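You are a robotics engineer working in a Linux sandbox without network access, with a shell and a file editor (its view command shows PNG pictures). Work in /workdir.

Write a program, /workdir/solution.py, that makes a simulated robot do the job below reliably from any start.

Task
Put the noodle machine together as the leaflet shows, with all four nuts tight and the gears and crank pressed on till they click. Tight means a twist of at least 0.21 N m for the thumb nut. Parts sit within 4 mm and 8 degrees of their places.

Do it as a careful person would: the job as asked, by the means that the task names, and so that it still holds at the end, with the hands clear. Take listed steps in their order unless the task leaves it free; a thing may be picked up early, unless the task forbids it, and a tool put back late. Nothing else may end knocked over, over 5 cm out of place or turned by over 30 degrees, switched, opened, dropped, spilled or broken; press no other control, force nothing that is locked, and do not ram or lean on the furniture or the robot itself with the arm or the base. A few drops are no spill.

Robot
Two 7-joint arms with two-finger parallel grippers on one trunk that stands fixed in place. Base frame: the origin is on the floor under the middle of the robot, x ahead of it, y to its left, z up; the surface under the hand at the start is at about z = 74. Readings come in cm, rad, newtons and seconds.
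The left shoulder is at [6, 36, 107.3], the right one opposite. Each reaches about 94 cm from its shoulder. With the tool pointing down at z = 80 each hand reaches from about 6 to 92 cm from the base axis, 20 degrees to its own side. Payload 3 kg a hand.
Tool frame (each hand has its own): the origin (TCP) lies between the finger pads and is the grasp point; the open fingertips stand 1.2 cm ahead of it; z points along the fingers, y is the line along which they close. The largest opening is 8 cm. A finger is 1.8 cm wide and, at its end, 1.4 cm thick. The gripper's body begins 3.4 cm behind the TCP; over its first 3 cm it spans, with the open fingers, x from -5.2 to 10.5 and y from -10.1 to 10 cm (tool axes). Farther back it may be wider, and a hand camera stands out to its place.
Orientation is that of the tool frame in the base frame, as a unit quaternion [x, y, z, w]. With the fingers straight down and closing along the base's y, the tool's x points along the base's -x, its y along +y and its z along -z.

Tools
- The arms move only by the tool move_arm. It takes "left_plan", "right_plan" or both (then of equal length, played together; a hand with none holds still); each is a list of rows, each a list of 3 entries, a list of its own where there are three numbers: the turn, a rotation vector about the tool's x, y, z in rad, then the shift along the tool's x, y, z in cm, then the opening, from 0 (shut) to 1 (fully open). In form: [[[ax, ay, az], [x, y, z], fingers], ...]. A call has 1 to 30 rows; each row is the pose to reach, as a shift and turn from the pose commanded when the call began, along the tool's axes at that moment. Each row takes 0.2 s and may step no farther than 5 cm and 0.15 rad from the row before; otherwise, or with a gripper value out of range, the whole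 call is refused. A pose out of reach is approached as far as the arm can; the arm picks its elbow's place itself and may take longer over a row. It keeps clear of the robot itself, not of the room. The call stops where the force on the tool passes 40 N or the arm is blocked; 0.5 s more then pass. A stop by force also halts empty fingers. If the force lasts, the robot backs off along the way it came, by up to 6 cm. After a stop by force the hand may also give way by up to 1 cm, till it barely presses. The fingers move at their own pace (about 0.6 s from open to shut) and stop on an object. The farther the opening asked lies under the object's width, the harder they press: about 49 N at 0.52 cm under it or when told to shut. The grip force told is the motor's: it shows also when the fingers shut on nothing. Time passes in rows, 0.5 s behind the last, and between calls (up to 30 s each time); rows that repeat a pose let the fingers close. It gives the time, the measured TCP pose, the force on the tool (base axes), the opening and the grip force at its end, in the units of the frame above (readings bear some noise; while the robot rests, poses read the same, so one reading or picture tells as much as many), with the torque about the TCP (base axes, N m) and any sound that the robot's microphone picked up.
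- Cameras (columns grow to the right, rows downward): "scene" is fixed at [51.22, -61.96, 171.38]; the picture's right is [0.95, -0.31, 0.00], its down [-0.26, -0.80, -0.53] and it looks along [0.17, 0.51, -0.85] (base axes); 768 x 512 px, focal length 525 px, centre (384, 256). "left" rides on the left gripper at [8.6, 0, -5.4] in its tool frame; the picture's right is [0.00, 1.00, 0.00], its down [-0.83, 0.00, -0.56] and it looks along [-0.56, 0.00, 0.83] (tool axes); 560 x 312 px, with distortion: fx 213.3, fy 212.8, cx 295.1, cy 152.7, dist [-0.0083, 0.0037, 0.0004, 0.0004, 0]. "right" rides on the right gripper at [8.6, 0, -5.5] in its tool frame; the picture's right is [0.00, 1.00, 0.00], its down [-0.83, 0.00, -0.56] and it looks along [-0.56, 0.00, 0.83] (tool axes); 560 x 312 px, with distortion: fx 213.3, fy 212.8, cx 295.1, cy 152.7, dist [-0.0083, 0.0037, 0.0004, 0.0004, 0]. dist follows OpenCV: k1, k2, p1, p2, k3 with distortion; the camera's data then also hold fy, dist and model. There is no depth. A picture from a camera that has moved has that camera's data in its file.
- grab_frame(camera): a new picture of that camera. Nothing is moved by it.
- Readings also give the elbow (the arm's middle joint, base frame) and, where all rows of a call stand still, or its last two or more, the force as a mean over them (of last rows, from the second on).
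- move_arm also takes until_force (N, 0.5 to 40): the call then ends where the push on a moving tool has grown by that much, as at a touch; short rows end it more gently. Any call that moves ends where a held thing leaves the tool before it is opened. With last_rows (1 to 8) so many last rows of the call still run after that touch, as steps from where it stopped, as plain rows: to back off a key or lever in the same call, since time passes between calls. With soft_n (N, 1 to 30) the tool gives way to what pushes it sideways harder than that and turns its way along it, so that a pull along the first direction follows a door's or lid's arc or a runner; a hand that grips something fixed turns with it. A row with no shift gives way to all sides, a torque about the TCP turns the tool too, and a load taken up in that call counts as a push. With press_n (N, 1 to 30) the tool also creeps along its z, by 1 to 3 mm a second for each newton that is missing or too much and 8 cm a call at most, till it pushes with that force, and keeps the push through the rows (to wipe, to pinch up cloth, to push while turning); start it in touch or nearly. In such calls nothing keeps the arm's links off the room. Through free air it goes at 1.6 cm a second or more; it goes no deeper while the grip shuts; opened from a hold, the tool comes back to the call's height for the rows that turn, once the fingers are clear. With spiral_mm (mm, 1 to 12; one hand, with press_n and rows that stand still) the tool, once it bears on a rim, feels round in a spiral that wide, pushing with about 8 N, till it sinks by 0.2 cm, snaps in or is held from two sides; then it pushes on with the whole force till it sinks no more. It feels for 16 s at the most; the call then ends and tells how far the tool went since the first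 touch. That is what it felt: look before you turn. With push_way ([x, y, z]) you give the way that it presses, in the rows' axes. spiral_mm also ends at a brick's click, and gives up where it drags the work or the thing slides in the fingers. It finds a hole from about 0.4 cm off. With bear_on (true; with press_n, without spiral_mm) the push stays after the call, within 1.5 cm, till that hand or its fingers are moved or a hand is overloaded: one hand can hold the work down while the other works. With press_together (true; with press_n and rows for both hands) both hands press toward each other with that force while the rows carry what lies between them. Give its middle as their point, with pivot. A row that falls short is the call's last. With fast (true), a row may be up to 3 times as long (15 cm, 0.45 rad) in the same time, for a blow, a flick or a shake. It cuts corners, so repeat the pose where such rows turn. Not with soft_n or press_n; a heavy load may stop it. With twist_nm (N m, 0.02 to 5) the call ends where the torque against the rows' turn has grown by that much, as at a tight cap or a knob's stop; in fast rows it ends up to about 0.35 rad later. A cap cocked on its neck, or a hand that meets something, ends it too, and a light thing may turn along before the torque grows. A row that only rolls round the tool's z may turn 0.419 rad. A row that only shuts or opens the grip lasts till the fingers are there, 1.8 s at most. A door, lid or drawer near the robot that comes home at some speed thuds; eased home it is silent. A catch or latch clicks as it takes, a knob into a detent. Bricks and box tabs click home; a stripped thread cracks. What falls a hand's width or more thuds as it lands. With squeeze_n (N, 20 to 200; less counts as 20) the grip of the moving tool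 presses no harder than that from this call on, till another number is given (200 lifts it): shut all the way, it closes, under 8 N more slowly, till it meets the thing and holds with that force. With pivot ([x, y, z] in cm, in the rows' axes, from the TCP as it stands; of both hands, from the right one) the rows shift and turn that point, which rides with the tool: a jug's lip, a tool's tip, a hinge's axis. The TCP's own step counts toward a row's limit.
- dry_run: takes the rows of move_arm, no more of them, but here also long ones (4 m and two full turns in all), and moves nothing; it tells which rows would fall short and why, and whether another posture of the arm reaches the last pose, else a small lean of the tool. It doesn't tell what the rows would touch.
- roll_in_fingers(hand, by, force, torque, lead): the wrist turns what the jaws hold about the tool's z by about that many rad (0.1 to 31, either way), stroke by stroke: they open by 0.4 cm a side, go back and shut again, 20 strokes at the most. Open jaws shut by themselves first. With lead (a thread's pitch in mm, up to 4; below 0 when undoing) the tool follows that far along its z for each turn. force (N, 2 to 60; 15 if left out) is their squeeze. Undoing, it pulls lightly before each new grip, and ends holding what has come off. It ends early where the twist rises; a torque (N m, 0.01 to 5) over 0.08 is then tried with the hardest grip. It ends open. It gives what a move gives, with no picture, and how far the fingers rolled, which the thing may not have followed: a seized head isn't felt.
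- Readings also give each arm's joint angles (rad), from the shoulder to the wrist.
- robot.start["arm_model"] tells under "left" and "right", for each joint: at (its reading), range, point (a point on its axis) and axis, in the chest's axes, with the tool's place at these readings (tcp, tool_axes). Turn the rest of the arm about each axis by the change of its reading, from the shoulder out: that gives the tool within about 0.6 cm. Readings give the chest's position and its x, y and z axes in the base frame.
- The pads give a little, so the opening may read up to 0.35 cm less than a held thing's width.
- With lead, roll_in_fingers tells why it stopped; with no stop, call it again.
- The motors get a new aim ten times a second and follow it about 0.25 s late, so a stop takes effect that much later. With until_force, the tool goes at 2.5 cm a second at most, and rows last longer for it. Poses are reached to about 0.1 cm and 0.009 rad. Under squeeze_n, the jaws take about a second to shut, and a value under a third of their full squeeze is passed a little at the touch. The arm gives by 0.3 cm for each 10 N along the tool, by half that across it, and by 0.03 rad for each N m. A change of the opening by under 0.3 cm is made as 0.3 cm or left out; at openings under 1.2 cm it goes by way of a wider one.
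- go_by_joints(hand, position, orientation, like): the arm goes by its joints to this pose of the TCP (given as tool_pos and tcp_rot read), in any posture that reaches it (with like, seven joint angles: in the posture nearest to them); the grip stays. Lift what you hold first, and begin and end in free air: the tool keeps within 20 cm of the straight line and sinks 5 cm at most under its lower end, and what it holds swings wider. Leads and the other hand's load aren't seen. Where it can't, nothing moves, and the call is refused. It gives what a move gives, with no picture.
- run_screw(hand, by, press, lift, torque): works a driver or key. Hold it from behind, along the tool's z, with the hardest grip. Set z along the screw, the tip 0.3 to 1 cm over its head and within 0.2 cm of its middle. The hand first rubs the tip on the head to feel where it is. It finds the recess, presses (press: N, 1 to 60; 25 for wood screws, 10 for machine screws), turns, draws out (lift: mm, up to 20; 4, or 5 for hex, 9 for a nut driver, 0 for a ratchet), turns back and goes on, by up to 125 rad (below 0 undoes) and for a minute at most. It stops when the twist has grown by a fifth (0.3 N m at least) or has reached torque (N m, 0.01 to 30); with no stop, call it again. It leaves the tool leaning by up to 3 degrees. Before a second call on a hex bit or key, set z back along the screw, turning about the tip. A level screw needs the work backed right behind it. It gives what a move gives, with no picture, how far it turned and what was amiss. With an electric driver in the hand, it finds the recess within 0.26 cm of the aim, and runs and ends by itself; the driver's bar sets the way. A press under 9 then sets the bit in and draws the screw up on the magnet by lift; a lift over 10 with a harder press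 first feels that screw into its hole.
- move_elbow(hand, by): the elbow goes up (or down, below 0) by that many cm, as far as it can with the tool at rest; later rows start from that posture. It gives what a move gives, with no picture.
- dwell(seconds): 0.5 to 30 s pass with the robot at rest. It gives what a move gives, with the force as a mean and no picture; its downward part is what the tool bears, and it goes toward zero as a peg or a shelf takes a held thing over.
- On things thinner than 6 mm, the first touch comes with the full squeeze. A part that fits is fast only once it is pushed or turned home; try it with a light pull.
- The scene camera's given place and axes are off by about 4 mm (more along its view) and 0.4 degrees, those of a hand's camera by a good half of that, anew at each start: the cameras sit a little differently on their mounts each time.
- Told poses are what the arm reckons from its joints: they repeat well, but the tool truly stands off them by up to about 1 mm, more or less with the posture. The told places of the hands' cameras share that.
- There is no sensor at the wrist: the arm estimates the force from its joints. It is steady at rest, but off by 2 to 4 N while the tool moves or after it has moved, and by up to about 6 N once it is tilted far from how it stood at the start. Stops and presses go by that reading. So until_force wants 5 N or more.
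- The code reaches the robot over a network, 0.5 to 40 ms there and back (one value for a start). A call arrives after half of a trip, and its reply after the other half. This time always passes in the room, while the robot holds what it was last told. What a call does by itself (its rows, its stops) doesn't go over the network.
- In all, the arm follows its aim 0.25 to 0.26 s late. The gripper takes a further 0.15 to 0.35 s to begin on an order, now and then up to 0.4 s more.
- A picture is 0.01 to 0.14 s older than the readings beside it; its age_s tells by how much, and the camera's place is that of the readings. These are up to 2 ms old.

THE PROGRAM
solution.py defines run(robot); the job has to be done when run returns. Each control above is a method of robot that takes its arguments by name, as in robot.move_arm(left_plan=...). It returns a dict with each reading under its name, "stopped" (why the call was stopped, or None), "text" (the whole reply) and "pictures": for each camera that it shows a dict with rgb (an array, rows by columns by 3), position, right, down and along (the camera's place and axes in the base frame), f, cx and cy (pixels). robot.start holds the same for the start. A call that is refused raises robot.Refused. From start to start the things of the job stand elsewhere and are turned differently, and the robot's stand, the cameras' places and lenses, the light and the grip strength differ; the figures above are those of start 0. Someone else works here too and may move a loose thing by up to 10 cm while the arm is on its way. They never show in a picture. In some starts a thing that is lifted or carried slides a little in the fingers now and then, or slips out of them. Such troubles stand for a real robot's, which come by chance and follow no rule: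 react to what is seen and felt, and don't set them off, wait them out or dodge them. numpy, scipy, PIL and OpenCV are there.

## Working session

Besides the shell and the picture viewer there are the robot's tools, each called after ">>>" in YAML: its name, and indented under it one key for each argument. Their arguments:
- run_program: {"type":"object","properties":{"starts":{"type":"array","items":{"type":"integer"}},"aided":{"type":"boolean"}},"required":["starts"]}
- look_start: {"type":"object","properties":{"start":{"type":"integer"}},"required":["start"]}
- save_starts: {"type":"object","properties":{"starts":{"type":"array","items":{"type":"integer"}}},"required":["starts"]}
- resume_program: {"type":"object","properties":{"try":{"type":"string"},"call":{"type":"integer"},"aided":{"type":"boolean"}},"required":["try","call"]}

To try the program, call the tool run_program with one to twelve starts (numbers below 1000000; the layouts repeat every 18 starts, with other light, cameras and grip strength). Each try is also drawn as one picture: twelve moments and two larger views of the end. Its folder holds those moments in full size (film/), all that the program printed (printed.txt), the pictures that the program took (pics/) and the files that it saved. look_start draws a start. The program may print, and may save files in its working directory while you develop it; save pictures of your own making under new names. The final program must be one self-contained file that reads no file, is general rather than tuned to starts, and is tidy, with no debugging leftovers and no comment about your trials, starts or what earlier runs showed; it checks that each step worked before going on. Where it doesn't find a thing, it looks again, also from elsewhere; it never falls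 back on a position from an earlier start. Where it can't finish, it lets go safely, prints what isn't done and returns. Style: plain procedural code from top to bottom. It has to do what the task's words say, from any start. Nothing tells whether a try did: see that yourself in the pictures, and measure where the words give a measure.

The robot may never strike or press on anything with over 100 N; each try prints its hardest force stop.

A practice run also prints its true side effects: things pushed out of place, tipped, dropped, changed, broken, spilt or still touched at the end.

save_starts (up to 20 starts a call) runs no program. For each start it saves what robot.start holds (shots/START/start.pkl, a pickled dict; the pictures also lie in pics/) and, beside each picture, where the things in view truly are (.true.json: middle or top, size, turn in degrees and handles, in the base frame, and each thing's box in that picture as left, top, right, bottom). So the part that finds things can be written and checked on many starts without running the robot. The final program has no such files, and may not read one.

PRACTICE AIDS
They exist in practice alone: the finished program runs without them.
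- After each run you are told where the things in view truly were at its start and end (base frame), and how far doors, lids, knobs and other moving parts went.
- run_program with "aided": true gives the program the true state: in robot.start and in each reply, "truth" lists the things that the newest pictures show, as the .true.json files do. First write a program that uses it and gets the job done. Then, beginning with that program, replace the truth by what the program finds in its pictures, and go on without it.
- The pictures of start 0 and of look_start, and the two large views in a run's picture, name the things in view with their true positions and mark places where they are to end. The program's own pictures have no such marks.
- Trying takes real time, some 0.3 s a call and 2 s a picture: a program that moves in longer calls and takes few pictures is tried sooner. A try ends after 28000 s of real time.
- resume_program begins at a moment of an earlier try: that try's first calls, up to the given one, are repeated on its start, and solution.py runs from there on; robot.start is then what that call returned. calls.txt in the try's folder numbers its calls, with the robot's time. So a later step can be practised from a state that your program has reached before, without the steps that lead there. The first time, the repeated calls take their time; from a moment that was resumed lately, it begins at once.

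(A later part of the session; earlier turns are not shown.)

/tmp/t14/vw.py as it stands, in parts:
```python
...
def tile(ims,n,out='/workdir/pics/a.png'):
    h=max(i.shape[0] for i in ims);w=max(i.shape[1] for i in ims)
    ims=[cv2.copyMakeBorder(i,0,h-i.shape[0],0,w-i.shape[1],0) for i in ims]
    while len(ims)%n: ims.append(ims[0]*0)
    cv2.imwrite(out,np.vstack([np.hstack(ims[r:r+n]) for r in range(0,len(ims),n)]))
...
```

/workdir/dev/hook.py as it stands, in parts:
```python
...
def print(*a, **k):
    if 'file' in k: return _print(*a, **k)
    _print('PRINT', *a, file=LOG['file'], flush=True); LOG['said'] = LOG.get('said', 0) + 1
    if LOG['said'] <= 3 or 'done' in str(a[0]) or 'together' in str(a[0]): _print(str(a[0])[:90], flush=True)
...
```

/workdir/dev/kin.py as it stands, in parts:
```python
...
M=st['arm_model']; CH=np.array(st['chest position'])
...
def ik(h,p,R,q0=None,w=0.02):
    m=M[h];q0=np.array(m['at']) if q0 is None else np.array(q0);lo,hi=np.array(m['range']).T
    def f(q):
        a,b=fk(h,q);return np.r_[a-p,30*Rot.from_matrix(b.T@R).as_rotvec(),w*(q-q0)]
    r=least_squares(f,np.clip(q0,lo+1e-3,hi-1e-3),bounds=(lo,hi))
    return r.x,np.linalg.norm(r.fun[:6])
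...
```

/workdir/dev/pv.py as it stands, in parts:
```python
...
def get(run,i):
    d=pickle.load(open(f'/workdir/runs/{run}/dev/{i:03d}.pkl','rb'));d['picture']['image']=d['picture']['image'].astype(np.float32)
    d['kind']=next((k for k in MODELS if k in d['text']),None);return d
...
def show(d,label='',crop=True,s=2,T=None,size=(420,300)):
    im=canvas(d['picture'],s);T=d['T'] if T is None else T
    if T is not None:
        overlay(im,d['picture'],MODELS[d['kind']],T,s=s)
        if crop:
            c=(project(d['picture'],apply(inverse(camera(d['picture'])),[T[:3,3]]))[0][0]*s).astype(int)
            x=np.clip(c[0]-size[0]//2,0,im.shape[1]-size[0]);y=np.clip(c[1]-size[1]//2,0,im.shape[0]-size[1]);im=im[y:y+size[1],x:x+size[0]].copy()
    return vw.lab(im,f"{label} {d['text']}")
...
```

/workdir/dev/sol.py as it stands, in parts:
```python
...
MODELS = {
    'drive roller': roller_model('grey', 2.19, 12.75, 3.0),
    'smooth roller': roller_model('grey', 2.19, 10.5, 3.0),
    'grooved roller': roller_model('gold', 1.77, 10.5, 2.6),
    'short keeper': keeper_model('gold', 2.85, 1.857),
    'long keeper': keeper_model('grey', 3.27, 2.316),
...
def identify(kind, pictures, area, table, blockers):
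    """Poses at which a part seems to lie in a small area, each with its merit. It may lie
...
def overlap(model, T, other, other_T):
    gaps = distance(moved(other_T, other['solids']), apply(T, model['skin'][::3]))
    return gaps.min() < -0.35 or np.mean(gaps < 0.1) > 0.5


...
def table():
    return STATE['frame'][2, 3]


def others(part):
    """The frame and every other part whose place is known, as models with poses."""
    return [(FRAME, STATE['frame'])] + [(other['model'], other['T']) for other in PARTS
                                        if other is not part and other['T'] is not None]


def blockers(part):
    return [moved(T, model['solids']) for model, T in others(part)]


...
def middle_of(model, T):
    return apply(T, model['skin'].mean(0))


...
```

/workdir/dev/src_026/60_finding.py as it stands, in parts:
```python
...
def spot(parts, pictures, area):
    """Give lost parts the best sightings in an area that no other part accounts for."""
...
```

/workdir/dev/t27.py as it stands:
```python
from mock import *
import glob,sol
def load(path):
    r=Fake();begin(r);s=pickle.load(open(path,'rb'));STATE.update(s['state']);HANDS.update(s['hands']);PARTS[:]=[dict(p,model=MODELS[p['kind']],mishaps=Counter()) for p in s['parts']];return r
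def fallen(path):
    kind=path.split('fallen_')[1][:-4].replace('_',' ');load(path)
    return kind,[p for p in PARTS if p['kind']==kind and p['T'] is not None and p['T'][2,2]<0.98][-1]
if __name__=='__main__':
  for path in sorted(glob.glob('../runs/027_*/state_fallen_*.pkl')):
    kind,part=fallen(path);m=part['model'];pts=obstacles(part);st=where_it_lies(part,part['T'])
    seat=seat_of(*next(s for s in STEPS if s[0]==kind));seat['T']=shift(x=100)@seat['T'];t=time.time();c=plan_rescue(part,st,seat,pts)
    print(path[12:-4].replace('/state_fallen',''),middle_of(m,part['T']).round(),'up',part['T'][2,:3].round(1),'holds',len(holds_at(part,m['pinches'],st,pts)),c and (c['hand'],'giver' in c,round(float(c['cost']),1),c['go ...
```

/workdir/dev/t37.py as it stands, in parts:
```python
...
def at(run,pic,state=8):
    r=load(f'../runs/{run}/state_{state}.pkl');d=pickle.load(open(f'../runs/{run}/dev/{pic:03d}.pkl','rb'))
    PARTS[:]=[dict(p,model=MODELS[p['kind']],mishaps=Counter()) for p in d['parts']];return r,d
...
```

```bash
cd /workdir/dev; cat t37.py pv.py lg.sh ed.py; ls ../runs/031_start28/dev | head -50; tail -30 ../runs/031_start28/log.txt | cut -c1-220
```

```text
from t27 import *
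def at(run,pic,state=8):
    r=load(f'../runs/{run}/state_{state}.pkl');d=pickle.load(open(f'../runs/{run}/dev/{pic:03d}.pkl','rb'))
    PARTS[:]=[dict(p,model=MODELS[p['kind']],mishaps=Counter()) for p in d['parts']];return r,d
if __name__=='__main__':
    r,d=at('031_start34',int(sys.argv[1]));print(d['text'])
    T=d['picture']['tool']@shift(z=7);print(T.round(2));pts=obstacles([p for p in PARTS if p['kind']=='nut' and not p['fitted']][0])
    for h in range(0,14): print(h,[round(gap(HAND[k:k+1],shift(z=h)@T,pts),1) for k in range(len(HAND))],round(gap(fingers(2.8),shift(z=h)@T,pts),1))
"""pv.py RUN idxlist [ncols] [crop] : show the hook's saved pictures with the fitted model"""
from ot import *
import sys,glob
def get(run,i):
    d=pickle.load(open(f'/workdir/runs/{run}/dev/{i:03d}.pkl','rb'));d['picture']['image']=d['picture']['image'].astype(np.float32)
    d['kind']=next((k for k in MODELS if k in d['text']),None);return d
def restore(d):
    STATE.update(frame=d['frame'],hand=d['hand']);PARTS[:]=[dict(p,model=MODELS[p['kind']]) for p in d['parts']]
def show(d,label='',crop=True,s=2,T=None,size=(420,300)):
    im=canvas(d['picture'],s);T=d['T'] if T is None else T
    if T is not None:
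        overlay(im,d['picture'],MODELS[d['kind']],T,s=s)
        if crop:
            c=(project(d['picture'],apply(inverse(camera(d['picture'])),[T[:3,3]]))[0][0]*s).astype(int)
            x=np.clip(c[0]-size[0]//2,0,im.shape[1]-size[0]);y=np.clip(c[1]-size[1]//2,0,im.shape[0]-size[1]);im=im[y:y+size[1],x:x+size[0]].copy()
    return vw.lab(im,f"{label} {d['text']}")
if __name__=='__main__':
    crop=len(sys.argv)<5
    vw.tile([show(get(sys.argv[1],i),i,crop,2 if crop else 1) for i in eval(sys.argv[2])],int(sys.argv[3]))
#!/bin/sh
# lg.sh RUN from to : compact log
sed -e 's/the commanded pose is now the measured one//; s/(the readings are from after the stop)//; s/the force on the tool passed its limit at/FORCE/; s/stopped in row/row/; s/the held thing left the tool/LEFT/; s/ hand)//; s/  */ /g; s/\[ /[/g; s/ \]/]/g' /workdir/runs/$1/log.txt | sed -n "/$2/,/$3/p" | cut -c1-${4:-170}
def sub(path, old, new):
    path = '/workdir/dev/src/' + path if '/' not in path else path
    s = open(path).read(); assert s.count(old) == 1, (path, old[:70], s.count(old)); open(path, 'w').write(s.replace(old, new))
def cut(path, first, last, new):
    """replace from the start of `first` up to (not including) `last`"""
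    path = '/workdir/dev/src/' + path if '/' not in path else path
    s = open(path).read(); assert s.count(first) == 1, (first, s.count(first)); a = s.index(first); b = s.index(last, a + 1) if last else len(s)
    open(path, 'w').write(s[:a] + new + s[b:])
001.pkl
002.pkl
003.pkl
004.pkl
005.pkl
006.pkl
007.pkl
008.pkl
009.pkl
010.pkl
011.pkl
012.pkl
013.pkl
014.pkl
015.pkl
016.pkl
017.pkl
018.pkl
019.pkl
020.pkl
021.pkl
022.pkl
023.pkl
024.pkl
025.pkl
026.pkl
027.pkl
028.pkl
029.pkl
030.pkl
031.pkl
032.pkl
033.pkl
034.pkl
035.pkl
036.pkl
037.pkl
038.pkl
039.pkl
== state 6 at call 133 cpu 69
[133 307s] plan short keeper right 3.7 False False [ 58.   -10.    77.06   0.   150.    -0.  ] w 2.58 
[137 330s] close short keeper 0.63 [-0.01  0.03 -0.   -0.06 -0.01 -0.19] w 6.71 p19
[140 337s] gripped 43.4 [ 0.01 -0.05 -0.01  0.19  0.12  0.32] w 5.72 
[143 344s] held short keeper 0.73 [ 0.05  0.   -0.13 -0.04 -1.41  0.  ] w 5.72 p20
[148 353s] plan short keeper right 0.2 False True [  64.72   -0.55   85.38   -0.17 -179.98    0.09] w 6.71 
[150 358s] close short keeper 0.57 [-0.06 -0.07 -0.01 -0.    0.01  0.95] w 3.0 p21
[153 365s] gripped 42.8 [ 0.04 -0.04 -0.05 -0.16  0.01  0.14] w 2.07 
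== DROPPED short keeper up 0.35 at [61.98 -5.97 83.99]
PRINT short keeper: dev drop
[166 392s] search short keeper  w 8.0 p22
[166 392s] search short keeper  w 8.0 p23
[166 392s] search short keeper  w 8.0 p24
[172 404s] inspect short keeper [60.38 -4.37 76.81  0.    0.    0.  ] w 8.0 p25
[172 404s] inspect short keeper [60.38 -4.37 76.81  0.    0.    0.  ] w 8.0 p26
[172 404s] inspect short keeper [60.38 -4.37 76.81  0.    0.    0.  ] w 8.0 p27
[179 429s] inspect short keeper [62.78 -5.17 75.43  0.    0.    0.  ] w 8.0 p28
[179 429s] inspect short keeper [62.78 -5.17 75.43  0.    0.    0.  ] w 8.0 p29
[179 429s] inspect short keeper [62.78 -5.17 75.43  0.    0.    0.  ] w 8.0 p30
[186 453s] inspect short keeper [60.38 -6.77 76.16  0.    0.    0.  ] w 8.0 p31
[186 453s] inspect short keeper [60.38 -6.77 76.16  0.    0.    0.  ] w 8.0 p32
[186 453s] inspect short keeper [60.38 -6.77 76.16  0.    0.    0.  ] w 8.0 p33
[193 471s] search short keeper  w 8.0 p34
[193 471s] search short keeper  w 8.0 p35
[193 471s] search short keeper  w 8.0 p36
[200 485s] search short keeper  w 8.0 p37
[200 485s] search short keeper  w 8.0 p38
[200 485s] search short keeper  w 8.0 p39
PRINT a short keeper is not to be found
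PRINT not done: fit a long keeper, fit a short keeper, fit a strap, fit a strap, fit a nut, fit a nut, fit a nut, fit a nut, fit a red gear, fit a black gear, fit a small gear, fit a small gear, fit a crank, fit a chute,
```

```bash
cd /workdir/dev; cat ot.py | head -40; cat t27.py | head -30; python3 pv.py 031_start28 "[25,26,27,28,29,30]" 2 nocrop; python3 - <<'E'
import pickle
d=pickle.load(open('/workdir/runs/031_start28/dev/027.pkl','rb'))
for t in d['truth']: print(t)
E
```

```text
"""offline helpers"""
from sol import *
import vw,pickle,json,time
np.set_printoptions(precision=2,suppress=True,linewidth=200)
PA=pickle.load(open('/workdir/dev/Pall_tool.pkl','rb'))
def old_mount(s,h): return CAMERAS[h]@nudge(np.array([PA[f's{s}{h[0]}{k}'] for k in('tx','ty','tz','rx','ry','rz')])*[1,1,1,.01,.01,.01])
def old_frame(s): return shift(PA[f's{s}X'],PA[f's{s}Y'],74)@spin('z',PA[f's{s}A'])
LENSES={}
def pic_of(c,s=0,lens=None):
    h=c['cam'];pos=c['tool'][0] if 'tool' in c else c['tools'][h][:3,3]
    if lens is None:
        if (s,h) not in LENSES:
            LENSES[s,h]=dict(mount=old_mount(s,h),told=CAMERAS[h]);pic_of(vw.survey(s)[0 if h=='right' else 9],s)
        lens=LENSES[s,h]
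    return make_picture(c,pos,c['widths'][h] if 'widths' in c else 8,lens)
def six(T): return np.r_[T[:3,3],np.degrees(rotvec(T))]
def yaw(T): return np.degrees(np.arctan2(T[1,0],T[0,0]))
def canvas(p,s=2): return cv2.resize((np.clip(p['image'][...,::-1]/255,0,1)**.8*255).astype(np.uint8),None,fx=s,fy=s,interpolation=cv2.INTER_CUBIC)
def overlay(im,p,model,T,blockers=(),s=2,label=None):
    m=match(p,model,T,2,blockers)
    uv,_=project(p,apply(inverse(camera(p)),m[:,:3]))
    for u,r in zip(uv,m): cv2.circle(im,tuple(((u+.5)*s-.5).round().astype(int)),1,(0,0,255) if r[7]<.3 else (0,255,0) if abs(r[6])<.8 else (255,0,255),-1)
    if label and len(uv): cv2.putText(im,label,tuple((uv.min(0)*s).astype(int)),0,.4,(0,255,255),1)
    return uv
from mock import *
import glob,sol
def load(path):
    r=Fake();begin(r);s=pickle.load(open(path,'rb'));STATE.update(s['state']);HANDS.update(s['hands']);PARTS[:]=[dict(p,model=MODELS[p['kind']],mishaps=Counter()) for p in s['parts']];return r
def fallen(path):
    kind=path.split('fallen_')[1][:-4].replace('_',' ');load(path)
    return kind,[p for p in PARTS if p['kind']==kind and p['T'] is not None and p['T'][2,2]<0.98][-1]
if __name__=='__main__':
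  for path in sorted(glob.glob('../runs/027_*/state_fallen_*.pkl')):
    kind,part=fallen(path);m=part['model'];pts=obstacles(part);st=where_it_lies(part,part['T'])
    seat=seat_of(*next(s for s in STEPS if s[0]==kind));seat['T']=shift(x=100)@seat['T'];t=time.time();c=plan_rescue(part,st,seat,pts)
    print(path[12:-4].replace('/state_fallen',''),middle_of(m,part['T']).round(),'up',part['T'][2,:3].round(1),'holds',len(holds_at(part,m['pinches'],st,pts)),c and (c['hand'],'giver' in c,round(float(c['cost']),1),c['goal']['T'][:2,3].round(),c['goal']['T'][2,2].round(1)),round(time.time()-t),'s',flush=True)
{'name': 'grooved roller', 'centre': [63.0, 6.1, 81.5], 'size': [3.6, 3.6, 19.4], 'yaw': 180.0, 'tilt': 90, 'foot_top_z': [79.4, 83.6]}
{'name': 'grooved roller', 'centre': [66.7, 6.0, 81.5], 'size': [3.6, 3.6, 19.4], 'yaw': 180.0, 'tilt': 90, 'foot_top_z': [79.4, 83.6]}
{'name': 'smooth roller', 'centre': [71.2, 6.0, 81.5], 'size': [4.4, 4.4, 19.4], 'yaw': 0.0, 'tilt': 90, 'foot_top_z': [78.9, 84.1]}
{'name': 'long drive roller', 'centre': [75.9, 5.0, 81.5], 'size': [4.4, 4.4, 21.6], 'yaw': 0.0, 'tilt': 90, 'foot_top_z': [78.9, 84.1]}
{'name': 'short keeper', 'centre': [60.8, -4.4, 76.7], 'size': [2.1, 5.7, 3.7], 'yaw': 180.0, 'tilt': 78, 'foot_top_z': [73.6, 79.9]}
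{'name': 'short keeper', 'centre': [64.9, 14.4, 84.0], 'size': [2.1, 5.7, 3.7], 'yaw': -90.0, 'tilt': 0, 'foot_top_z': [82.2, 85.9]}
{'name': 'long keeper', 'centre': [73.5, 14.5, 84.0], 'size': [2.1, 6.6, 3.7], 'yaw': -91.0, 'tilt': 0, 'foot_top_z': [82.2, 85.9]}
{'name': 'long keeper', 'centre': [56.8, -27.4, 75.9], 'size': [2.1, 6.6, 3.7], 'yaw': -86.0, 'tilt': 0, 'foot_top_z': [74.0, 77.7]}
{'name': 'top strap', 'centre': [89.7, 36.0, 75.6], 'size': [21.2, 1.8, 0.8], 'yaw': -75.0, 'tilt': 0, 'foot_top_z': [75.2, 76.0]}
{'name': 'top strap', 'centre': [94.1, 37.2, 75.6], 'size': [21.2, 1.8, 0.8], 'yaw': -75.0, 'tilt': 0, 'foot_top_z': [75.2, 76.0]}
{'name': 'feed chute', 'centre': [83.3, -22.5, 75.2], 'size': [12.0, 7.2, 2.4], 'yaw': -86.0, 'tilt': 0, 'foot_top_z': [74.0, 76.4]}
{'name': 'thumb nut', 'centre': [69.0, -10.8, 74.8], 'size': [2.8, 2.8, 1.7], 'yaw': -88.0, 'tilt': 0, 'foot_top_z': [74.0, 75.7]}
{'name': 'thumb nut', 'centre': [66.8, -19.6, 74.8], 'size': [2.8, 2.8, 1.7], 'yaw': -74.0, 'tilt': 0, 'foot_top_z': [74.0, 75.7]}
{'name': 'thumb nut', 'centre': [64.5, -26.1, 74.8], 'size': [2.8, 2.8, 1.7], 'yaw': -95.0, 'tilt': 0, 'foot_top_z': [74.0, 75.7]}
{'name': 'thumb nut', 'centre': [68.7, -33.8, 74.8], 'size': [2.8, 2.8, 1.7], 'yaw': -97.0, 'tilt': 0, 'foot_top_z': [74.0, 75.7]}
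{'name': 'small gear', 'centre': [79.7, -11.2, 75.1], 'size': [3.6, 3.6, 2.2], 'yaw': -77.0, 'tilt': 0, 'foot_top_z': [74.0, 76.2]}
```

View /workdir/pics/a.png

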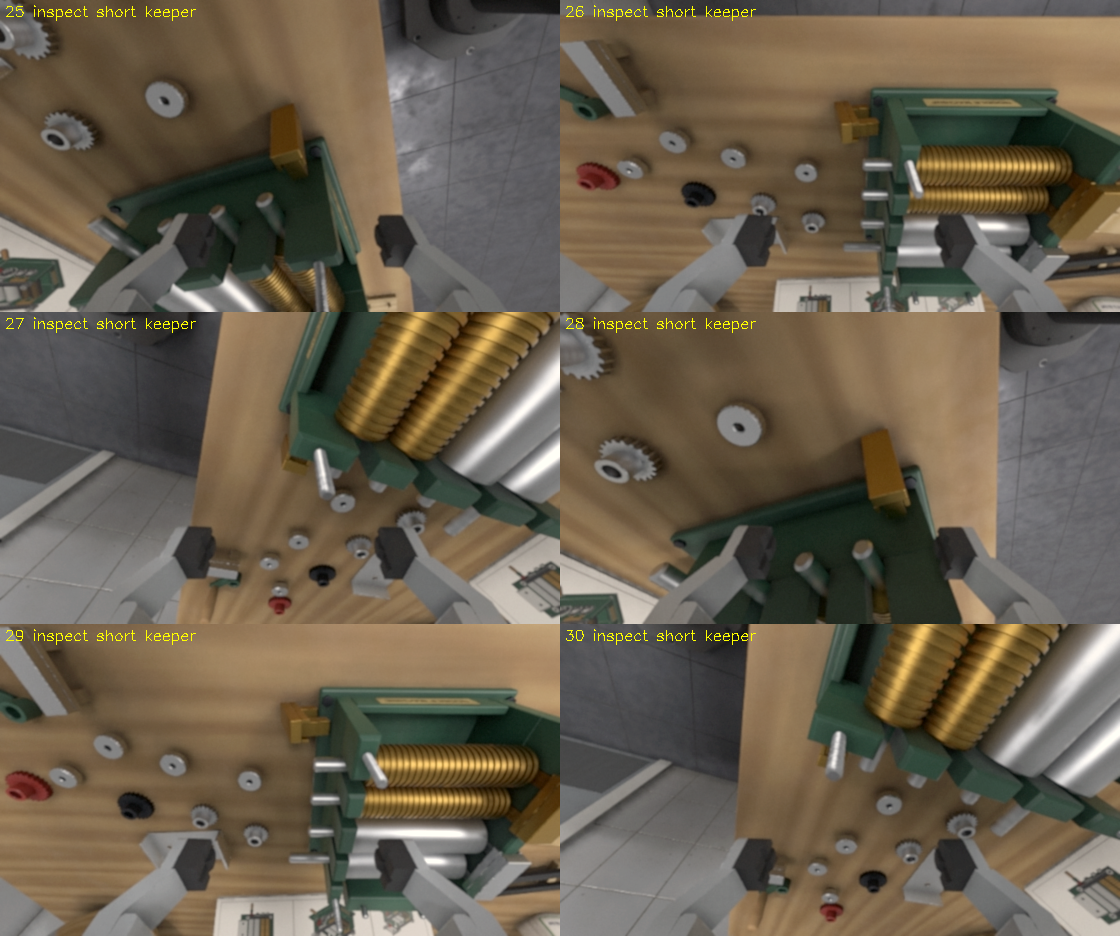

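```bash
cd /workdir/dev; cat > t38.py <<'E'
from t37 import *
from pv import get,show
import vw,time
run=sys.argv[1];first=int(sys.argv[2]);state=int(sys.argv[3])
r,d=at(run,first,state);ds=[get(run,first+k) for k in range(3)];pics=[x['picture'] for x in ds]
kind=ds[0]['kind'];spot=np.array(eval(sys.argv[4]))
area=(*(spot[:2]-2.5),*(spot[:2]+2.5));t=time.time()
found=sorted(identify(kind,pics,area,table(),blockers(None)),key=lambda e:-e[0]);print(time.time()-t)
for m,k,T in found[:8]: print(round(m,2),middle_of(MODELS[k],T).round(1),'z',T[:3,2].round(2),'x',T[:3,0].round(2),[overlap(MODELS[k],T,*o) for o in others(None)].count(True))
vw.tile([show(x,f'{found[j][0]:.2f}',True,3,found[j][2]) for j in range(3) for x in ds[:2]],2)
E
python3 t38.py 031_start28 25 6 "[60.38,-4.37,76.8]"
```

```text
14.03013563156128
0.4 [60.7 -4.8 76.8] z [ 0.02 -0.98  0.22] x [ 0.   -0.22 -0.98] 0
0.39 [60.7 -4.8 76.7] z [ 0.01 -0.98  0.2 ] x [ 0.   -0.2  -0.98] 0
0.39 [60.7 -4.8 76.8] z [ 0.01 -0.98  0.22] x [ 0.   -0.22 -0.98] 0
0.27 [60.7 -4.4 76.8] z [ 0.03 -1.    0.  ] x [ 0. -0. -1.] 0
0.22 [60.7 -6.1 77.1] z [-0.05  0.98 -0.22] x [ 0.   -0.22 -0.98] 0
0.21 [60.9 -3.9 77. ] z [ 0.03 -0.94 -0.33] x [ 0.06  0.33 -0.94] 0
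0.21 [60.9 -3.9 77. ] z [ 0.03 -0.95 -0.31] x [ 0.06  0.31 -0.95] 0
0.2 [60.7 -6.1 77. ] z [-0.03  0.98 -0.22] x [ 0.   -0.22 -0.98] 0
```

View /workdir/pics/a.png

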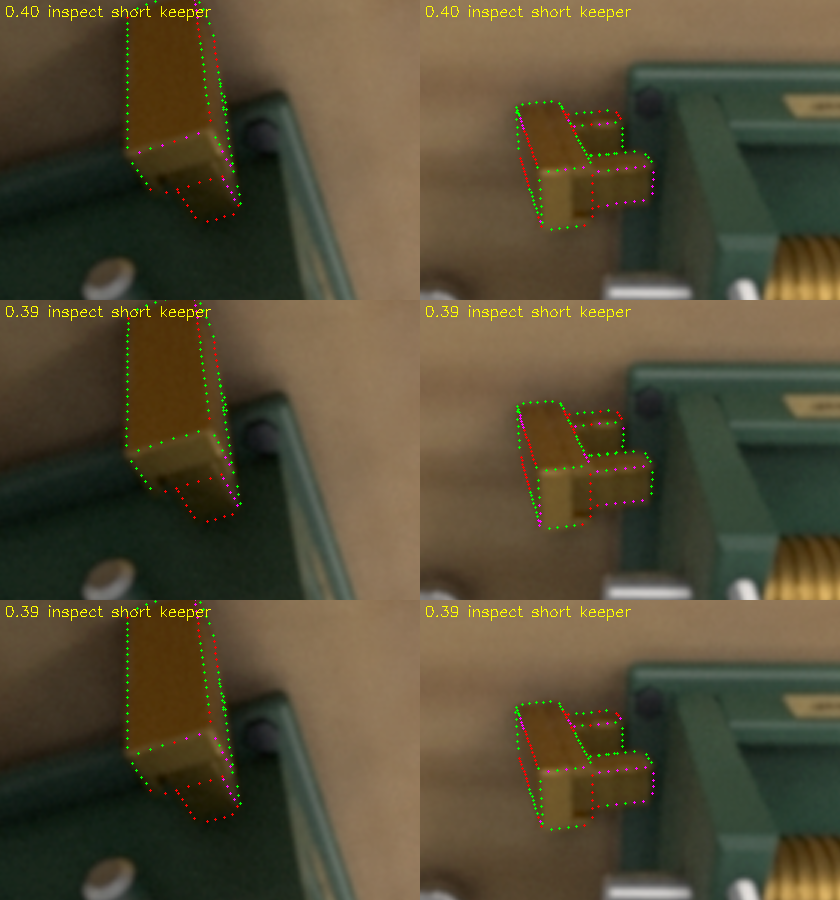

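```bash
cd /workdir/runs; ls 031_start30; head -5 031_start30/calls.txt | cut -c1-300; cd ../dev; sh lg.sh 031_start30 "== state 1[0-9]" "zzz" 230 | tail -50
```

```text
calls.txt
dev
film
film.png
log.txt
pics
printed.txt
solution.py
state_0.pkl
state_1.pkl
state_2.pkl
state_3.pkl
state_4.pkl
state_5.pkl
state_6.pkl
state_7.pkl
state_8.pkl
1 2.6 s move_arm
2 5.5 s move_arm
3 5.6 s grab_frame
4 8.3 s move_arm
5 8.3 s grab_frame
```

```bash
cd /workdir/dev; cat kin.py | head -70; cat mock.py
```

```text
import numpy as np,pickle
from scipy.spatial.transform import Rotation as Rot
from scipy.optimize import least_squares
st=pickle.load(open('/workdir/shots/0/start.pkl','rb'))
M=st['arm_model']; CH=np.array(st['chest position'])
DOWN = np.diag([-1.0, 1.0, -1.0])
def Rz(d): return Rot.from_euler('z', d, degrees=True).as_matrix()
def Ry(d): return Rot.from_euler('y', d, degrees=True).as_matrix()
def Rx(d): return Rot.from_euler('x', d, degrees=True).as_matrix()
def fk(h,q,pts=False):
    m=M[h];R=np.eye(3);t=np.zeros(3);P=[]
    for i in range(7):
        a=np.array(m['axis'][i]);a/=np.linalg.norm(a);p=np.array(m['point'][i])
        P.append(R@p+t+CH)
        Ri=Rot.from_rotvec(a*(q[i]-m['at'][i])).as_matrix()
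        t=t+R@(p-Ri@p);R=R@Ri
    if pts: return np.array(P)
    return R@np.array(m['tcp'])+t+CH,R@np.array(m['tool_axes']).T
def ik(h,p,R,q0=None,w=0.02):
    m=M[h];q0=np.array(m['at']) if q0 is None else np.array(q0);lo,hi=np.array(m['range']).T
    def f(q):
        a,b=fk(h,q);return np.r_[a-p,30*Rot.from_matrix(b.T@R).as_rotvec(),w*(q-q0)]
    r=least_squares(f,np.clip(q0,lo+1e-3,hi-1e-3),bounds=(lo,hi))
    return r.x,np.linalg.norm(r.fun[:6])
if __name__=='__main__':
    for h in ('left','right'):
        print(fk(h,np.zeros(7),True).round(2),fk(h,np.zeros(7)))
    R=Ry(-90)@DOWN@Rz(180)
    for x in range(86,100,2):
        for yaw in (20,):
            print(x,ik('right',np.array([x,-10,88]),Rz(yaw)@R,[0.3,1,0,1,0,2.5,-3]))
"""mock.py: the job's logic on a perfect fake robot (no vision). usage: mock.py layouts [tips]"""
from ot import *
import sys,sol
LAY={**pickle.load(open('lay0.pkl','rb')),**pickle.load(open('lay1.pkl','rb'))}
class Fake:
    class Refused(Exception): pass
    def __init__(s):
        s.T={'left':shift(65,24,106)@DOWN,'right':shift(51,-22,111)@DOWN};s.w={'left':8,'right':8};s.t=0;s.start=s.out();s.trace=[];s.n=0
    def out(s,text='',stopped=None):
        d=dict(text=text,stopped=stopped,clock=s.t)
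        for h,T in s.T.items(): d.update({h+'_tool_pos':T[:3,3],h+'_tcp_rot':Rotation.from_matrix(T[:3,:3]).as_quat(),h+'_grip_width':s.w[h],h+'_finger_force':0})
        return d
    def move_arm(s,left_plan=None,right_plan=None,**o):
        h,rows=('left',left_plan) if left_plan else ('right',right_plan);assert 1<=len(rows)<=30;T0=s.T[h];prev=np.eye(4);s.n+=1
        for r in rows:
            T=nudge(np.r_[r[1],r[0]]);d,a=apart(prev,T);assert d<=5 and a<=8.59,(d,a);prev=T;s.t+=.2
            if slack(h,T0@T)<-.3: print('   SHORT',h,six(T0@T),slack(h,T0@T))
            s.trace.append((h,T0@T,STATE['load'] is not None))
        s.t+=.5;s.T[h]=T0@prev;w=rows[-1][2]*8
        s.w[h]=w if w>0 else (s.w[h]-PLAY if s.w[h]>PLAY and s.closing.get(h) else s.w[h]);s.closing[h]=w>0
        return s.out('snap' if o.get('press_n',0)>20 else '')
    closing={}
    def dry_run(s,**k): return dict(text='every row is in reach',stopped=None)
    def roll_in_fingers(s,hand,by,lead,torque,force): s.t+=40;s.n+=1;return s.out('fingers rolled: 12.0','twist')
sol.note=lambda text,T=None,*a: LOGS.append(text+(f' {T[:2,3].round()}' if T is not None else '')) if text.startswith('plan') and (VERB or 'True' not in text.split()[-1] or 'True' in text.split()[-2]) else None
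sol.look=lambda hand:None
def _measure(part,pictures): part['last']=part['T']
sol.measure=_measure;sol.measure_load=lambda hand:True;sol.check_seat=lambda h,p:None
def setup(s):
    r=Fake();begin(r);STATE['frame']=old_frame(s)
    for h in HANDS: HANDS[h]['frame']=STATE['frame']
    PARTS[:]=[dict(kind=k,model=MODELS[k],T=T if 'roller' not in k else pose(T[:3,3])@spin('z',yaw(T))@LYING,fitted=False,mishaps=Counter()) for q,k,T in LAY[s]]
    pts=np.vstack([p['T'][:2,3] for p in PARTS if 'roller' not in p['kind'] and p['kind']!='strap']+[apply(STATE['frame'],[(x,y,0) for x in(-11.5,15) for y in(-9.8,9.8)])[:,:2]])
    STATE['bare']=cv2.convexHull(pts.astype(np.float32));return r
VERB=False;LOGS=[]
if __name__=='__main__':
  for s in eval(sys.argv[1]):
    r=setup(s);LOGS[:]=[];t=time.time();sol.find_everything=lambda:None
    assemble();park(STATE['hand'])
    print(s,'cpu',round(time.time()-t),'robot',round(r.t),'calls',r.n,'fitted',sum(p['fitted'] for p in PARTS),LOGS,flush=True)
```

```bash
cd /workdir/dev; sh lg.sh 031_start30 "== state 8" "zzz" 260 | grep -v "inspect\|search" | head -70; python3 -c "
import kin,numpy as np
np.set_printoptions(precision=2,suppress=True)
for h in kin.M: print(h,np.array(kin.M[h]['range']).T)
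print(kin.ik('left',np.array([50,42,108]),kin.DOWN,[0.1,-.2,0,2.2,0,1.1,0]))
print(kin.ik('right',np.array([50,-42,108]),kin.DOWN,[-0.1,-.2,0,2.2,0,1.1,0]))
"
```

```text
== state 8 at call 275 cpu 133
[275 668s] plan strap left 0.9 False True [68.95 -10.54 86.82 -0.03 -179.99 -0.01] w 2.58 
[280 683s] close strap 0.67 [-0.02 0.02 -0.01 -0.04 0.02 -0.06] w 2.77 p52
[283 690s] gripped 45.5 [0.01 -0.01 -0.01 0.15 0.11 -0.36] w 1.86 
 [285] move_arm [78.25 6.11 91.54] [0.6 0.3 -0.6] 1.86 left hand out of reach, approached as far as the arm can: row 18 (row 18: joint 1 at its end (1 is at the shoulder); short by 1.5 cm and 0.07 rad)
PRINT strap: the arm fell short
 [287] move_arm [84.75 24.32 80.95] [-1.5 -0.9 -2.] 1.86 left hand out of reach, approached as far as the arm can: row 4 (row 4: joint 1 at its end (1 is at the shoulder); short by 0.5 cm and 0.052 rad)
PRINT while making good: the arm fell short
 [288] move_arm [84.85 24.79 80.53] [-0.7 -1.2 0.2] 1.86 left hand out of reach, approached as far as the arm can: row 4 (row 4: joint 1 at its end (1 is at the shoulder); short by 0.4 cm and 0.0 rad)
[289 704s] held strap 0.90 [0.07 0.03 0.07 -0.03 0.33 0.1] w 1.86 p53
 [291] move_arm [84.59 24.91 77.71] [-0.6 1.4 0.6] 1.86 left hand out of reach, approached as far as the arm can: row 1 (row 1: joint 1, 2 at its end (1 is at the shoulder); short by 0.4 cm and 0.0 rad)
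[294 711s] plan strap left 0.6 False True [68.95 -10.54 86.82 -179.99 0.03 0.01] w 2.85 
[297 720s] close strap 0.12 [0. -0.2 0. -0. -0. -0.37] w 2.85 p54
PRINT strap: it is not where it was
[311 746s] spotted strap 0.77 [85.23 25.36 73.95 -0.09 -0.13 79.42] w 7.98 
[311 746s] plan drag strap left [-4.42 0.83 -0.] False [84.97 25.41 76.25 165.13 -15.28 60.1] w 7.98 
[314 760s] close strap 0.84 [-0.01 -0.02 0.01 -0.06 0.03 -0.07] w 0.0 p61
[318 770s] plan strap left 2.2 False True [68.95 -10.54 87.12 -0.03 -179.99 -0.01] w 0.0 
[321 777s] close strap 0.18 [-0.12 0.09 0. 0. 0.01 -0.18] w 2.81 p62
PRINT strap: it is not where it was
[335 803s] spotted strap 0.76 [84.84 25.41 73.98 -0.1 -0.11 79.15] w 8.02 
[335 803s] plan strap left 2.6 False True [68.95 -10.54 87.12 -179.99 0.03 0.01] w 8.02 
[337 813s] close strap 0.69 [-0.01 0. -0.01 0. 0. -0.01] w 2.77 p69
 [339] move_arm [84.47 24.78 77.24] [-0.6 0.5 2.6] 2.77 left hand out of reach, approached as far as the arm can: row 5 (row 5: joint 1, 2 at its end (1 is at the shoulder); short by 0.5 cm and 0.0 rad)
PRINT strap: the fingers met something on their way in
[353 845s] spotted strap 0.75 [84.84 25.44 73.97 -0.12 -0.11 79.1] w 7.94 
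[353 845s] plan strap left 3.1 False True [68.95 -10.54 87.12 -0.03 -179.99 -0.01] w 7.94 
[355 854s] close strap 0.68 [-0.02 -0.02 0.01 0. 0.06 0.03] w 2.81 p76
 [357] move_arm [84.8 26.16 76.09] [-0.5 0.3 1.] 2.81 left hand out of reach, approached as far as the arm can: row 8 (row 8: joint 1, 2 at its end (1 is at the shoulder); short by 0.5 cm and 0.0 rad)
PRINT strap: the fingers met something on their way in
[371 886s] spotted strap 0.75 [84.85 25.41 73.95 -0.11 -0.15 79.12] w 8.02 
[371 886s] plan strap left 3.5 False True [68.95 -10.54 87.12 -179.99 0.03 0.01] w 8.02 
[373 895s] close strap 0.69 [-0.04 -0. -0.01 0. -0.01 -0.01] w 2.81 p83
 [375] move_arm [84.53 24.89 77.56] [-0.8 0.1 1.5] 2.81 left hand out of reach, approached as far as the arm can: row 4 (row 4: joint 1, 2 at its end (1 is at the shoulder); short by 0.5 cm and 0.0 rad)
PRINT strap: the fingers met something on their way in
[389 926s] spotted strap 0.76 [84.84 25.42 73.97 -0.09 -0.15 79.13] w 8.02 
[389 926s] plan strap left 3.3 False True [68.95 -10.54 87.22 -179.56 0.03 -12.55] w 8.02 
[391 936s] close strap 0.67 [-0.05 -0.03 -0.01 0. -0. 0.03] w 2.77 p90
 [392] move_arm [84.34 24.27 79.61] [-0.8 -1.2 1.3] 2.77 left hand out of reach, approached as far as the arm can: row 8 (row 8: joint 1, 2 at its end (1 is at the shoulder); short by 0.4 cm and 0.0 rad)
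PRINT strap: the fingers met something on their way in
[406 965s] spotted strap 0.75 [84.85 25.43 73.97 -0.1 -0.13 79.11] w 8.02 
[406 965s] plan strap left 3.6 False True [68.95 -10.54 87.12 -0.03 -179.99 -0.01] w 8.02 
[408 975s] close strap 0.70 [-0.02 -0.01 0.01 -0. 0.08 0.04] w 2.81 p97
 [410] move_arm [84.79 26.16 76.8] [-0.9 -0.6 0.4] 2.81 left hand out of reach, approached as far as the arm can: row 6 (row 6: joint 1, 2 at its end (1 is at the shoulder); short by 0.5 cm and 0.0 rad)
PRINT strap: the fingers met something on their way in
[424 1006s] spotted strap 0.75 [84.85 25.42 73.97 -0.09 -0.1 79.14] w 8.02 
[424 1006s] plan strap left 3.5 False True [68.95 -10.54 87.12 -179.99 0.03 0.01] w 8.02 
[426 1015s] close strap 0.68 [-0.02 -0.01 -0.01 0. -0.01 -0.01] w 2.77 p104
 [428] move_arm [84.61 24.73 77.22] [-0.9 0.2 0.4] 2.77 left hand out of reach, approached as far as the arm can: row 5 (row 5: joint 1, 2 at its end (1 is at the shoulder); short by 0.5 cm and 0.0 rad)
PRINT strap: the fingers met something on their way in
[442 1046s] spotted strap 0.76 [84.83 25.41 73.96 -0.07 -0.18 79.14] w 7.94 
[442 1046s] plan strap left 3.9 False True [68.95 -10.54 87.22 -179.56 0.03 -12.55] w 7.94 
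[444 1055s] close strap 0.69 [-0.06 -0.02 -0.01 0. 0. -0.01] w 2.85 p111
 [445] move_arm [84.41 24.01 82.27] [-0.8 0.9 1.3] 2.85 left hand out of reach, approached as far as the arm can: row 1 (row 1: joint 1 at its end (1 is at the shoulder); short by 0.4 cm and 0.0 rad)
PRINT strap: the fingers met something on their way in
 [448] move_arm [84.2 23.54 92.43] [-0.2 0.6 0.] 8.02 left hand out of reach, approached as far as the arm can: row 5 (row 5: joint 1 at its end (1 is at the shoulder); short by 1.5 cm and 0.0 rad)
PRINT on the way to a viewpoint: the arm fell short
[460 1082s] spotted strap 0.76 [84.83 25.42 73.98 -0.06 -0.13 79.19] w 8.02 
[460 1082s] plan strap left 3.6 False True [68.95 -10.54 87.22 0.03 172.01 0.01] w 8.02 
 [462] move_arm [84.4 24.03 82.32] [-1.1 0.2 -0.7] 2.77 left hand out of reach, approached as far as the arm can: row 6 (row 6: joint 1 at its end (1 is at the shoulder); short by 0.2 cm and 0.105 rad)
PRINT strap: the arm fell short
[464 1099s] plan strap left 3.7 False True [70.29 -10.54 87.22 -179.56 0.03 -12.55] w 2.77 
[467 1108s] close strap 0.70 [-0.01 -0.02 -0.01 0. -0.01 -0.03] w 2.77 p118
 [468] move_arm [84.71 25.48 80.36] [0.4 -3.1 1.2] 2.77 left hand out of reach, approached as far as the arm can: row 6 (row 6: joint 1 at its end (1 is at the shoulder); short by 0.4 cm and 0.0 rad)
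PRINT strap: the fingers met something on their way in
[482 1135s] spotted strap 0.75 [84.83 25.41 73.97 -0.12 -0.1 79.09] w 8.02 
[482 1135s] plan strap left 4.0 False True [68.95 -10.54 87.12 -0.03 -179.99 -0.01] w 8.02 
[484 1144s] close strap 0.69 [-0.02 -0.03 -0.01 -0. 0.01 0.07] w 2.77 p125
 [486] move_arm [84.75 26.11 76.5] [-1. -1.2 0.9] 2.77 left hand out of reach, approached as far as the arm can: row 7 (row 7: joint 1, 2 at its end (1 is at the shoulder); short by 0.5 cm and 0.0 rad)
PRINT strap: the fingers met something on their way in
left [[-2.86 -1.73 -2.86  0.1  -2.86 -0.58 -3.65]
 [ 2.86  1.73  2.86  3.04  2.86  3.12  2.08]]
right [[-2.86 -1.73 -2.86  0.1  -2.86 -0.58 -3.65]
 [ 2.86  1.73  2.86  3.04  2.86  3.12  2.08]]
(array([-0.01, -0.32, -0.12,  2.39, -0.04,  1.07, -0.1 ]), np.float64(5.64745343186739e-06))
(array([-0.1 , -0.32, -0.03,  2.39, -0.01,  1.07, -0.13]), np.float64(5.617616533951342e-06))
```

```bash
cd /workdir/dev; cp -r src src_031; python3 -c "
import kin,numpy as np
np.set_printoptions(precision=2,suppress=True)
for x in (54,56,58,60):
  print(x,kin.ik('left',np.array([x,42,108]),kin.DOWN,[0.1,-.2,0,2.2,0,1.1,0])[0],kin.ik('right',np.array([x,-42,108]),kin.DOWN,[-0.1,-.2,0,2.2,0,1.1,0])[0])
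"; sh lg.sh 031_start21 "== state 1[0-9]" "zzz" 250 | grep -v "inspect\|search" | tail -60
```

```text
54 [-0.   -0.2  -0.12  2.27 -0.03  1.07 -0.1 ] [-0.1  -0.2  -0.02  2.27 -0.    1.07 -0.12]
56 [-0.   -0.14 -0.12  2.2  -0.02  1.08 -0.11] [-0.1  -0.14 -0.02  2.2  -0.    1.07 -0.12]
58 [-0.   -0.08 -0.11  2.14 -0.01  1.08 -0.11] [-0.1  -0.08 -0.01  2.14 -0.    1.08 -0.11]
60 [-0.   -0.02 -0.11  2.07 -0.    1.09 -0.11] [-0.1  -0.02 -0.01  2.07 -0.    1.09 -0.11]
 [829] move_arm [59.21 -21.18 95.74] [-1. -0.5 -0.9] 3.09 left hand out of reach, approached as far as the arm can: row 1 (row 1: the arm would meet the other arm; short by 0.6 cm and 0.0 rad)
 [830] move_arm [59.21 -21.18 95.74] [-0.8 -0.2 -0.9] 3.09 left hand out of reach, approached as far as the arm can: row 1 (row 1: the arm would meet the other arm; short by 0.6 cm and 0.0 rad)
PRINT while making good: the arm fell short
 [831] move_arm [59.21 -21.18 95.74] [-0.7 -0.3 -0.9] 3.09 left hand out of reach, approached as far as the arm can: row 1 (row 1: the arm would meet the other arm; short by 0.6 cm and 0.0 rad)
 [832] move_arm [59.21 -21.18 95.74] [-1. -0.3 -0.8] 3.09 left hand out of reach, approached as far as the arm can: row 1 (row 1: the arm would meet the other arm; short by 0.6 cm and 0.0 rad)
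PRINT while making good: the arm fell short
 [833] move_arm [59.21 -21.18 95.74] [-0.9 -0.4 -0.8] 3.09 left hand out of reach, approached as far as the arm can: row 1 (row 1: the arm would meet the other arm; short by 0.6 cm and 0.0 rad)
 [834] move_arm [59.21 -21.18 95.74] [-1.1 -0.3 -0.9] 3.09 left hand out of reach, approached as far as the arm can: row 1 (row 1: the arm would meet the other arm; short by 0.6 cm and 0.0 rad)
PRINT while making good: the arm fell short
 [835] move_arm [59.21 -21.18 95.74] [-0.8 -0.1 -1.] 3.09 left hand out of reach, approached as far as the arm can: row 1 (row 1: the arm would meet the other arm; short by 0.6 cm and 0.0 rad)
 [836] move_arm [59.21 -21.18 95.74] [-0.7 -0.4 -0.7] 3.09 left hand out of reach, approached as far as the arm can: row 1 (row 1: the arm would meet the other arm; short by 0.6 cm and 0.0 rad)
PRINT while making good: the arm fell short
[836 1704s] plan small gear right 3.7 False True [63. -13.55 81.52 -85.76 -54.38 -40.1] w 3.09 
 [837] move_arm [59.21 -21.18 95.74] [-0.9 -0.2 -0.8] 3.09 left hand out of reach, approached as far as the arm can: row 2 (row 2: the arm would meet the other arm; short by 1.8 cm and 0.0 rad)
PRINT small gear: the arm fell short
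 [838] move_arm [59.21 -21.18 95.74] [-0.9 -0.2 -0.9] 3.09 left hand out of reach, approached as far as the arm can: row 1 (row 1: the arm would meet the other arm; short by 0.6 cm and 0.0 rad)
 [839] move_arm [59.21 -21.18 95.74] [-0.8 -0.3 -0.9] 3.09 left hand out of reach, approached as far as the arm can: row 1 (row 1: the arm would meet the other arm; short by 0.6 cm and 0.0 rad)
PRINT while making good: the arm fell short
 [840] move_arm [59.21 -21.18 95.74] [-0.9 -0.3 -0.9] 3.09 left hand out of reach, approached as far as the arm can: row 1 (row 1: the arm would meet the other arm; short by 0.6 cm and 0.0 rad)
 [841] move_arm [59.21 -21.18 95.74] [-0.9 -0.5 -0.7] 3.09 left hand out of reach, approached as far as the arm can: row 1 (row 1: the arm would meet the other arm; short by 0.6 cm and 0.0 rad)
PRINT while making good: the arm fell short
 [842] move_arm [59.21 -21.18 95.74] [-1. -0.3 -0.9] 3.09 left hand out of reach, approached as far as the arm can: row 1 (row 1: the arm would meet the other arm; short by 0.6 cm and 0.0 rad)
 [843] move_arm [59.21 -21.18 95.74] [-1. -0.5 -0.9] 3.09 left hand out of reach, approached as far as the arm can: row 1 (row 1: the arm would meet the other arm; short by 0.6 cm and 0.0 rad)
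PRINT while making good: the arm fell short
 [844] move_arm [59.21 -21.18 95.74] [-1. -0.2 -0.8] 3.09 left hand out of reach, approached as far as the arm can: row 1 (row 1: the arm would meet the other arm; short by 0.6 cm and 0.0 rad)
 [845] move_arm [59.21 -21.18 95.74] [-0.7 -0.3 -0.7] 3.09 left hand out of reach, approached as far as the arm can: row 1 (row 1: the arm would meet the other arm; short by 0.6 cm and 0.0 rad)
PRINT while making good: the arm fell short
[845 1711s] plan small gear right 4.0 False True [63. -13.65 81.52 -90.35 -61.91 -32.99] w 3.09 
 [846] move_arm [59.21 -21.18 95.74] [-1. -0.3 -1.] 3.09 left hand out of reach, approached as far as the arm can: row 2 (row 2: the arm would meet the other arm; short by 1.8 cm and 0.0 rad)
PRINT small gear: the arm fell short
 [847] move_arm [59.21 -21.18 95.74] [-0.9 -0.3 -0.9] 3.09 left hand out of reach, approached as far as the arm can: row 1 (row 1: the arm would meet the other arm; short by 0.6 cm and 0.0 rad)
 [848] move_arm [59.21 -21.18 95.74] [-0.8 -0.2 -0.7] 3.09 left hand out of reach, approached as far as the arm can: row 1 (row 1: the arm would meet the other arm; short by 0.6 cm and 0.0 rad)
PRINT while making good: the arm fell short
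 [849] move_arm [59.21 -21.18 95.74] [-0.7 -0.2 -0.9] 3.09 left hand out of reach, approached as far as the arm can: row 1 (row 1: the arm would meet the other arm; short by 0.6 cm and 0.0 rad)
 [850] move_arm [59.21 -21.18 95.74] [-0.8 -0.1 -0.6] 3.09 left hand out of reach, approached as far as the arm can: row 1 (row 1: the arm would meet the other arm; short by 0.6 cm and 0.0 rad)
PRINT while making good: the arm fell short
 [851] move_arm [59.21 -21.18 95.74] [-1. -0.4 -1.] 3.09 left hand out of reach, approached as far as the arm can: row 1 (row 1: the arm would meet the other arm; short by 0.6 cm and 0.0 rad)
 [852] move_arm [59.21 -21.18 95.74] [-0.7 -0.4 -0.7] 3.09 left hand out of reach, approached as far as the arm can: row 1 (row 1: the arm would meet the other arm; short by 0.6 cm and 0.0 rad)
PRINT while making good: the arm fell short
 [853] move_arm [59.21 -21.18 95.74] [-0.7 -0.4 -1.] 3.09 left hand out of reach, approached as far as the arm can: row 1 (row 1: the arm would meet the other arm; short by 0.6 cm and 0.0 rad)
 [854] move_arm [59.21 -21.18 95.74] [-0.8 -0.3 -0.7] 3.09 left hand out of reach, approached as far as the arm can: row 1 (row 1: the arm would meet the other arm; short by 0.6 cm and 0.0 rad)
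PRINT while making good: the arm fell short
[854 1719s] plan small gear right 4.0 False True [63. -13.7 81.52 -92.5 -65.64 -29.27] w 3.09 
 [855] move_arm [59.21 -21.18 95.74] [-0.7 -0.3 -1.] 3.09 left hand out of reach, approached as far as the arm can: row 2 (row 2: the arm would meet the other arm; short by 1.8 cm and 0.0 rad)
PRINT small gear: the arm fell short
 [856] move_arm [59.21 -21.18 95.74] [-1. -0.2 -1.1] 3.09 left hand out of reach, approached as far as the arm can: row 1 (row 1: the arm would meet the other arm; short by 0.6 cm and 0.0 rad)
 [857] move_arm [59.21 -21.18 95.74] [-0.9 -0.1 -0.9] 3.09 left hand out of reach, approached as far as the arm can: row 1 (row 1: the arm would meet the other arm; short by 0.6 cm and 0.0 rad)
PRINT while making good: the arm fell short
 [858] move_arm [59.21 -21.18 95.74] [-0.9 -0.2 -0.9] 3.09 left hand out of reach, approached as far as the arm can: row 1 (row 1: the arm would meet the other arm; short by 0.6 cm and 0.0 rad)
 [859] move_arm [59.21 -21.18 95.74] [-0.9 -0.3 -1.] 3.09 left hand out of reach, approached as far as the arm can: row 1 (row 1: the arm would meet the other arm; short by 0.6 cm and 0.0 rad)
PRINT while making good: the arm fell short
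 [860] move_arm [59.21 -21.18 95.74] [-0.6 -0.4 -0.9] 3.09 left hand out of reach, approached as far as the arm can: row 1 (row 1: the arm would meet the other arm; short by 0.6 cm and 0.0 rad)
 [861] move_arm [59.21 -21.18 95.74] [-0.6 -0.1 -0.9] 3.09 left hand out of reach, approached as far as the arm can: row 1 (row 1: the arm would meet the other arm; short by 0.6 cm and 0.0 rad)
PRINT while making good: the arm fell short
 [862] move_arm [59.21 -21.18 95.74] [-0.8 -0.3 -0.9] 3.09 left hand out of reach, approached as far as the arm can: row 1 (row 1: the arm would meet the other arm; short by 0.6 cm and 0.0 rad)
 [863] move_arm [59.21 -21.18 95.74] [-1. -0.1 -0.9] 3.09 left hand out of reach, approached as far as the arm can: row 1 (row 1: the arm would meet the other arm; short by 0.6 cm and 0.0 rad)
PRINT while making good: the arm fell short
 [864] move_arm [59.21 -21.18 95.74] [-0.7 -0.2 -0.8] 3.09 left hand out of reach, approached as far as the arm can: row 2 (row 2: the arm would meet the other arm; short by 1.8 cm and 0.0 rad)
PRINT the arm fell short
PRINT not done: fit a small gear, fit a crank, fit a chute, tighten a nut, tighten a nut, tighten a nut, tighten a nut
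```

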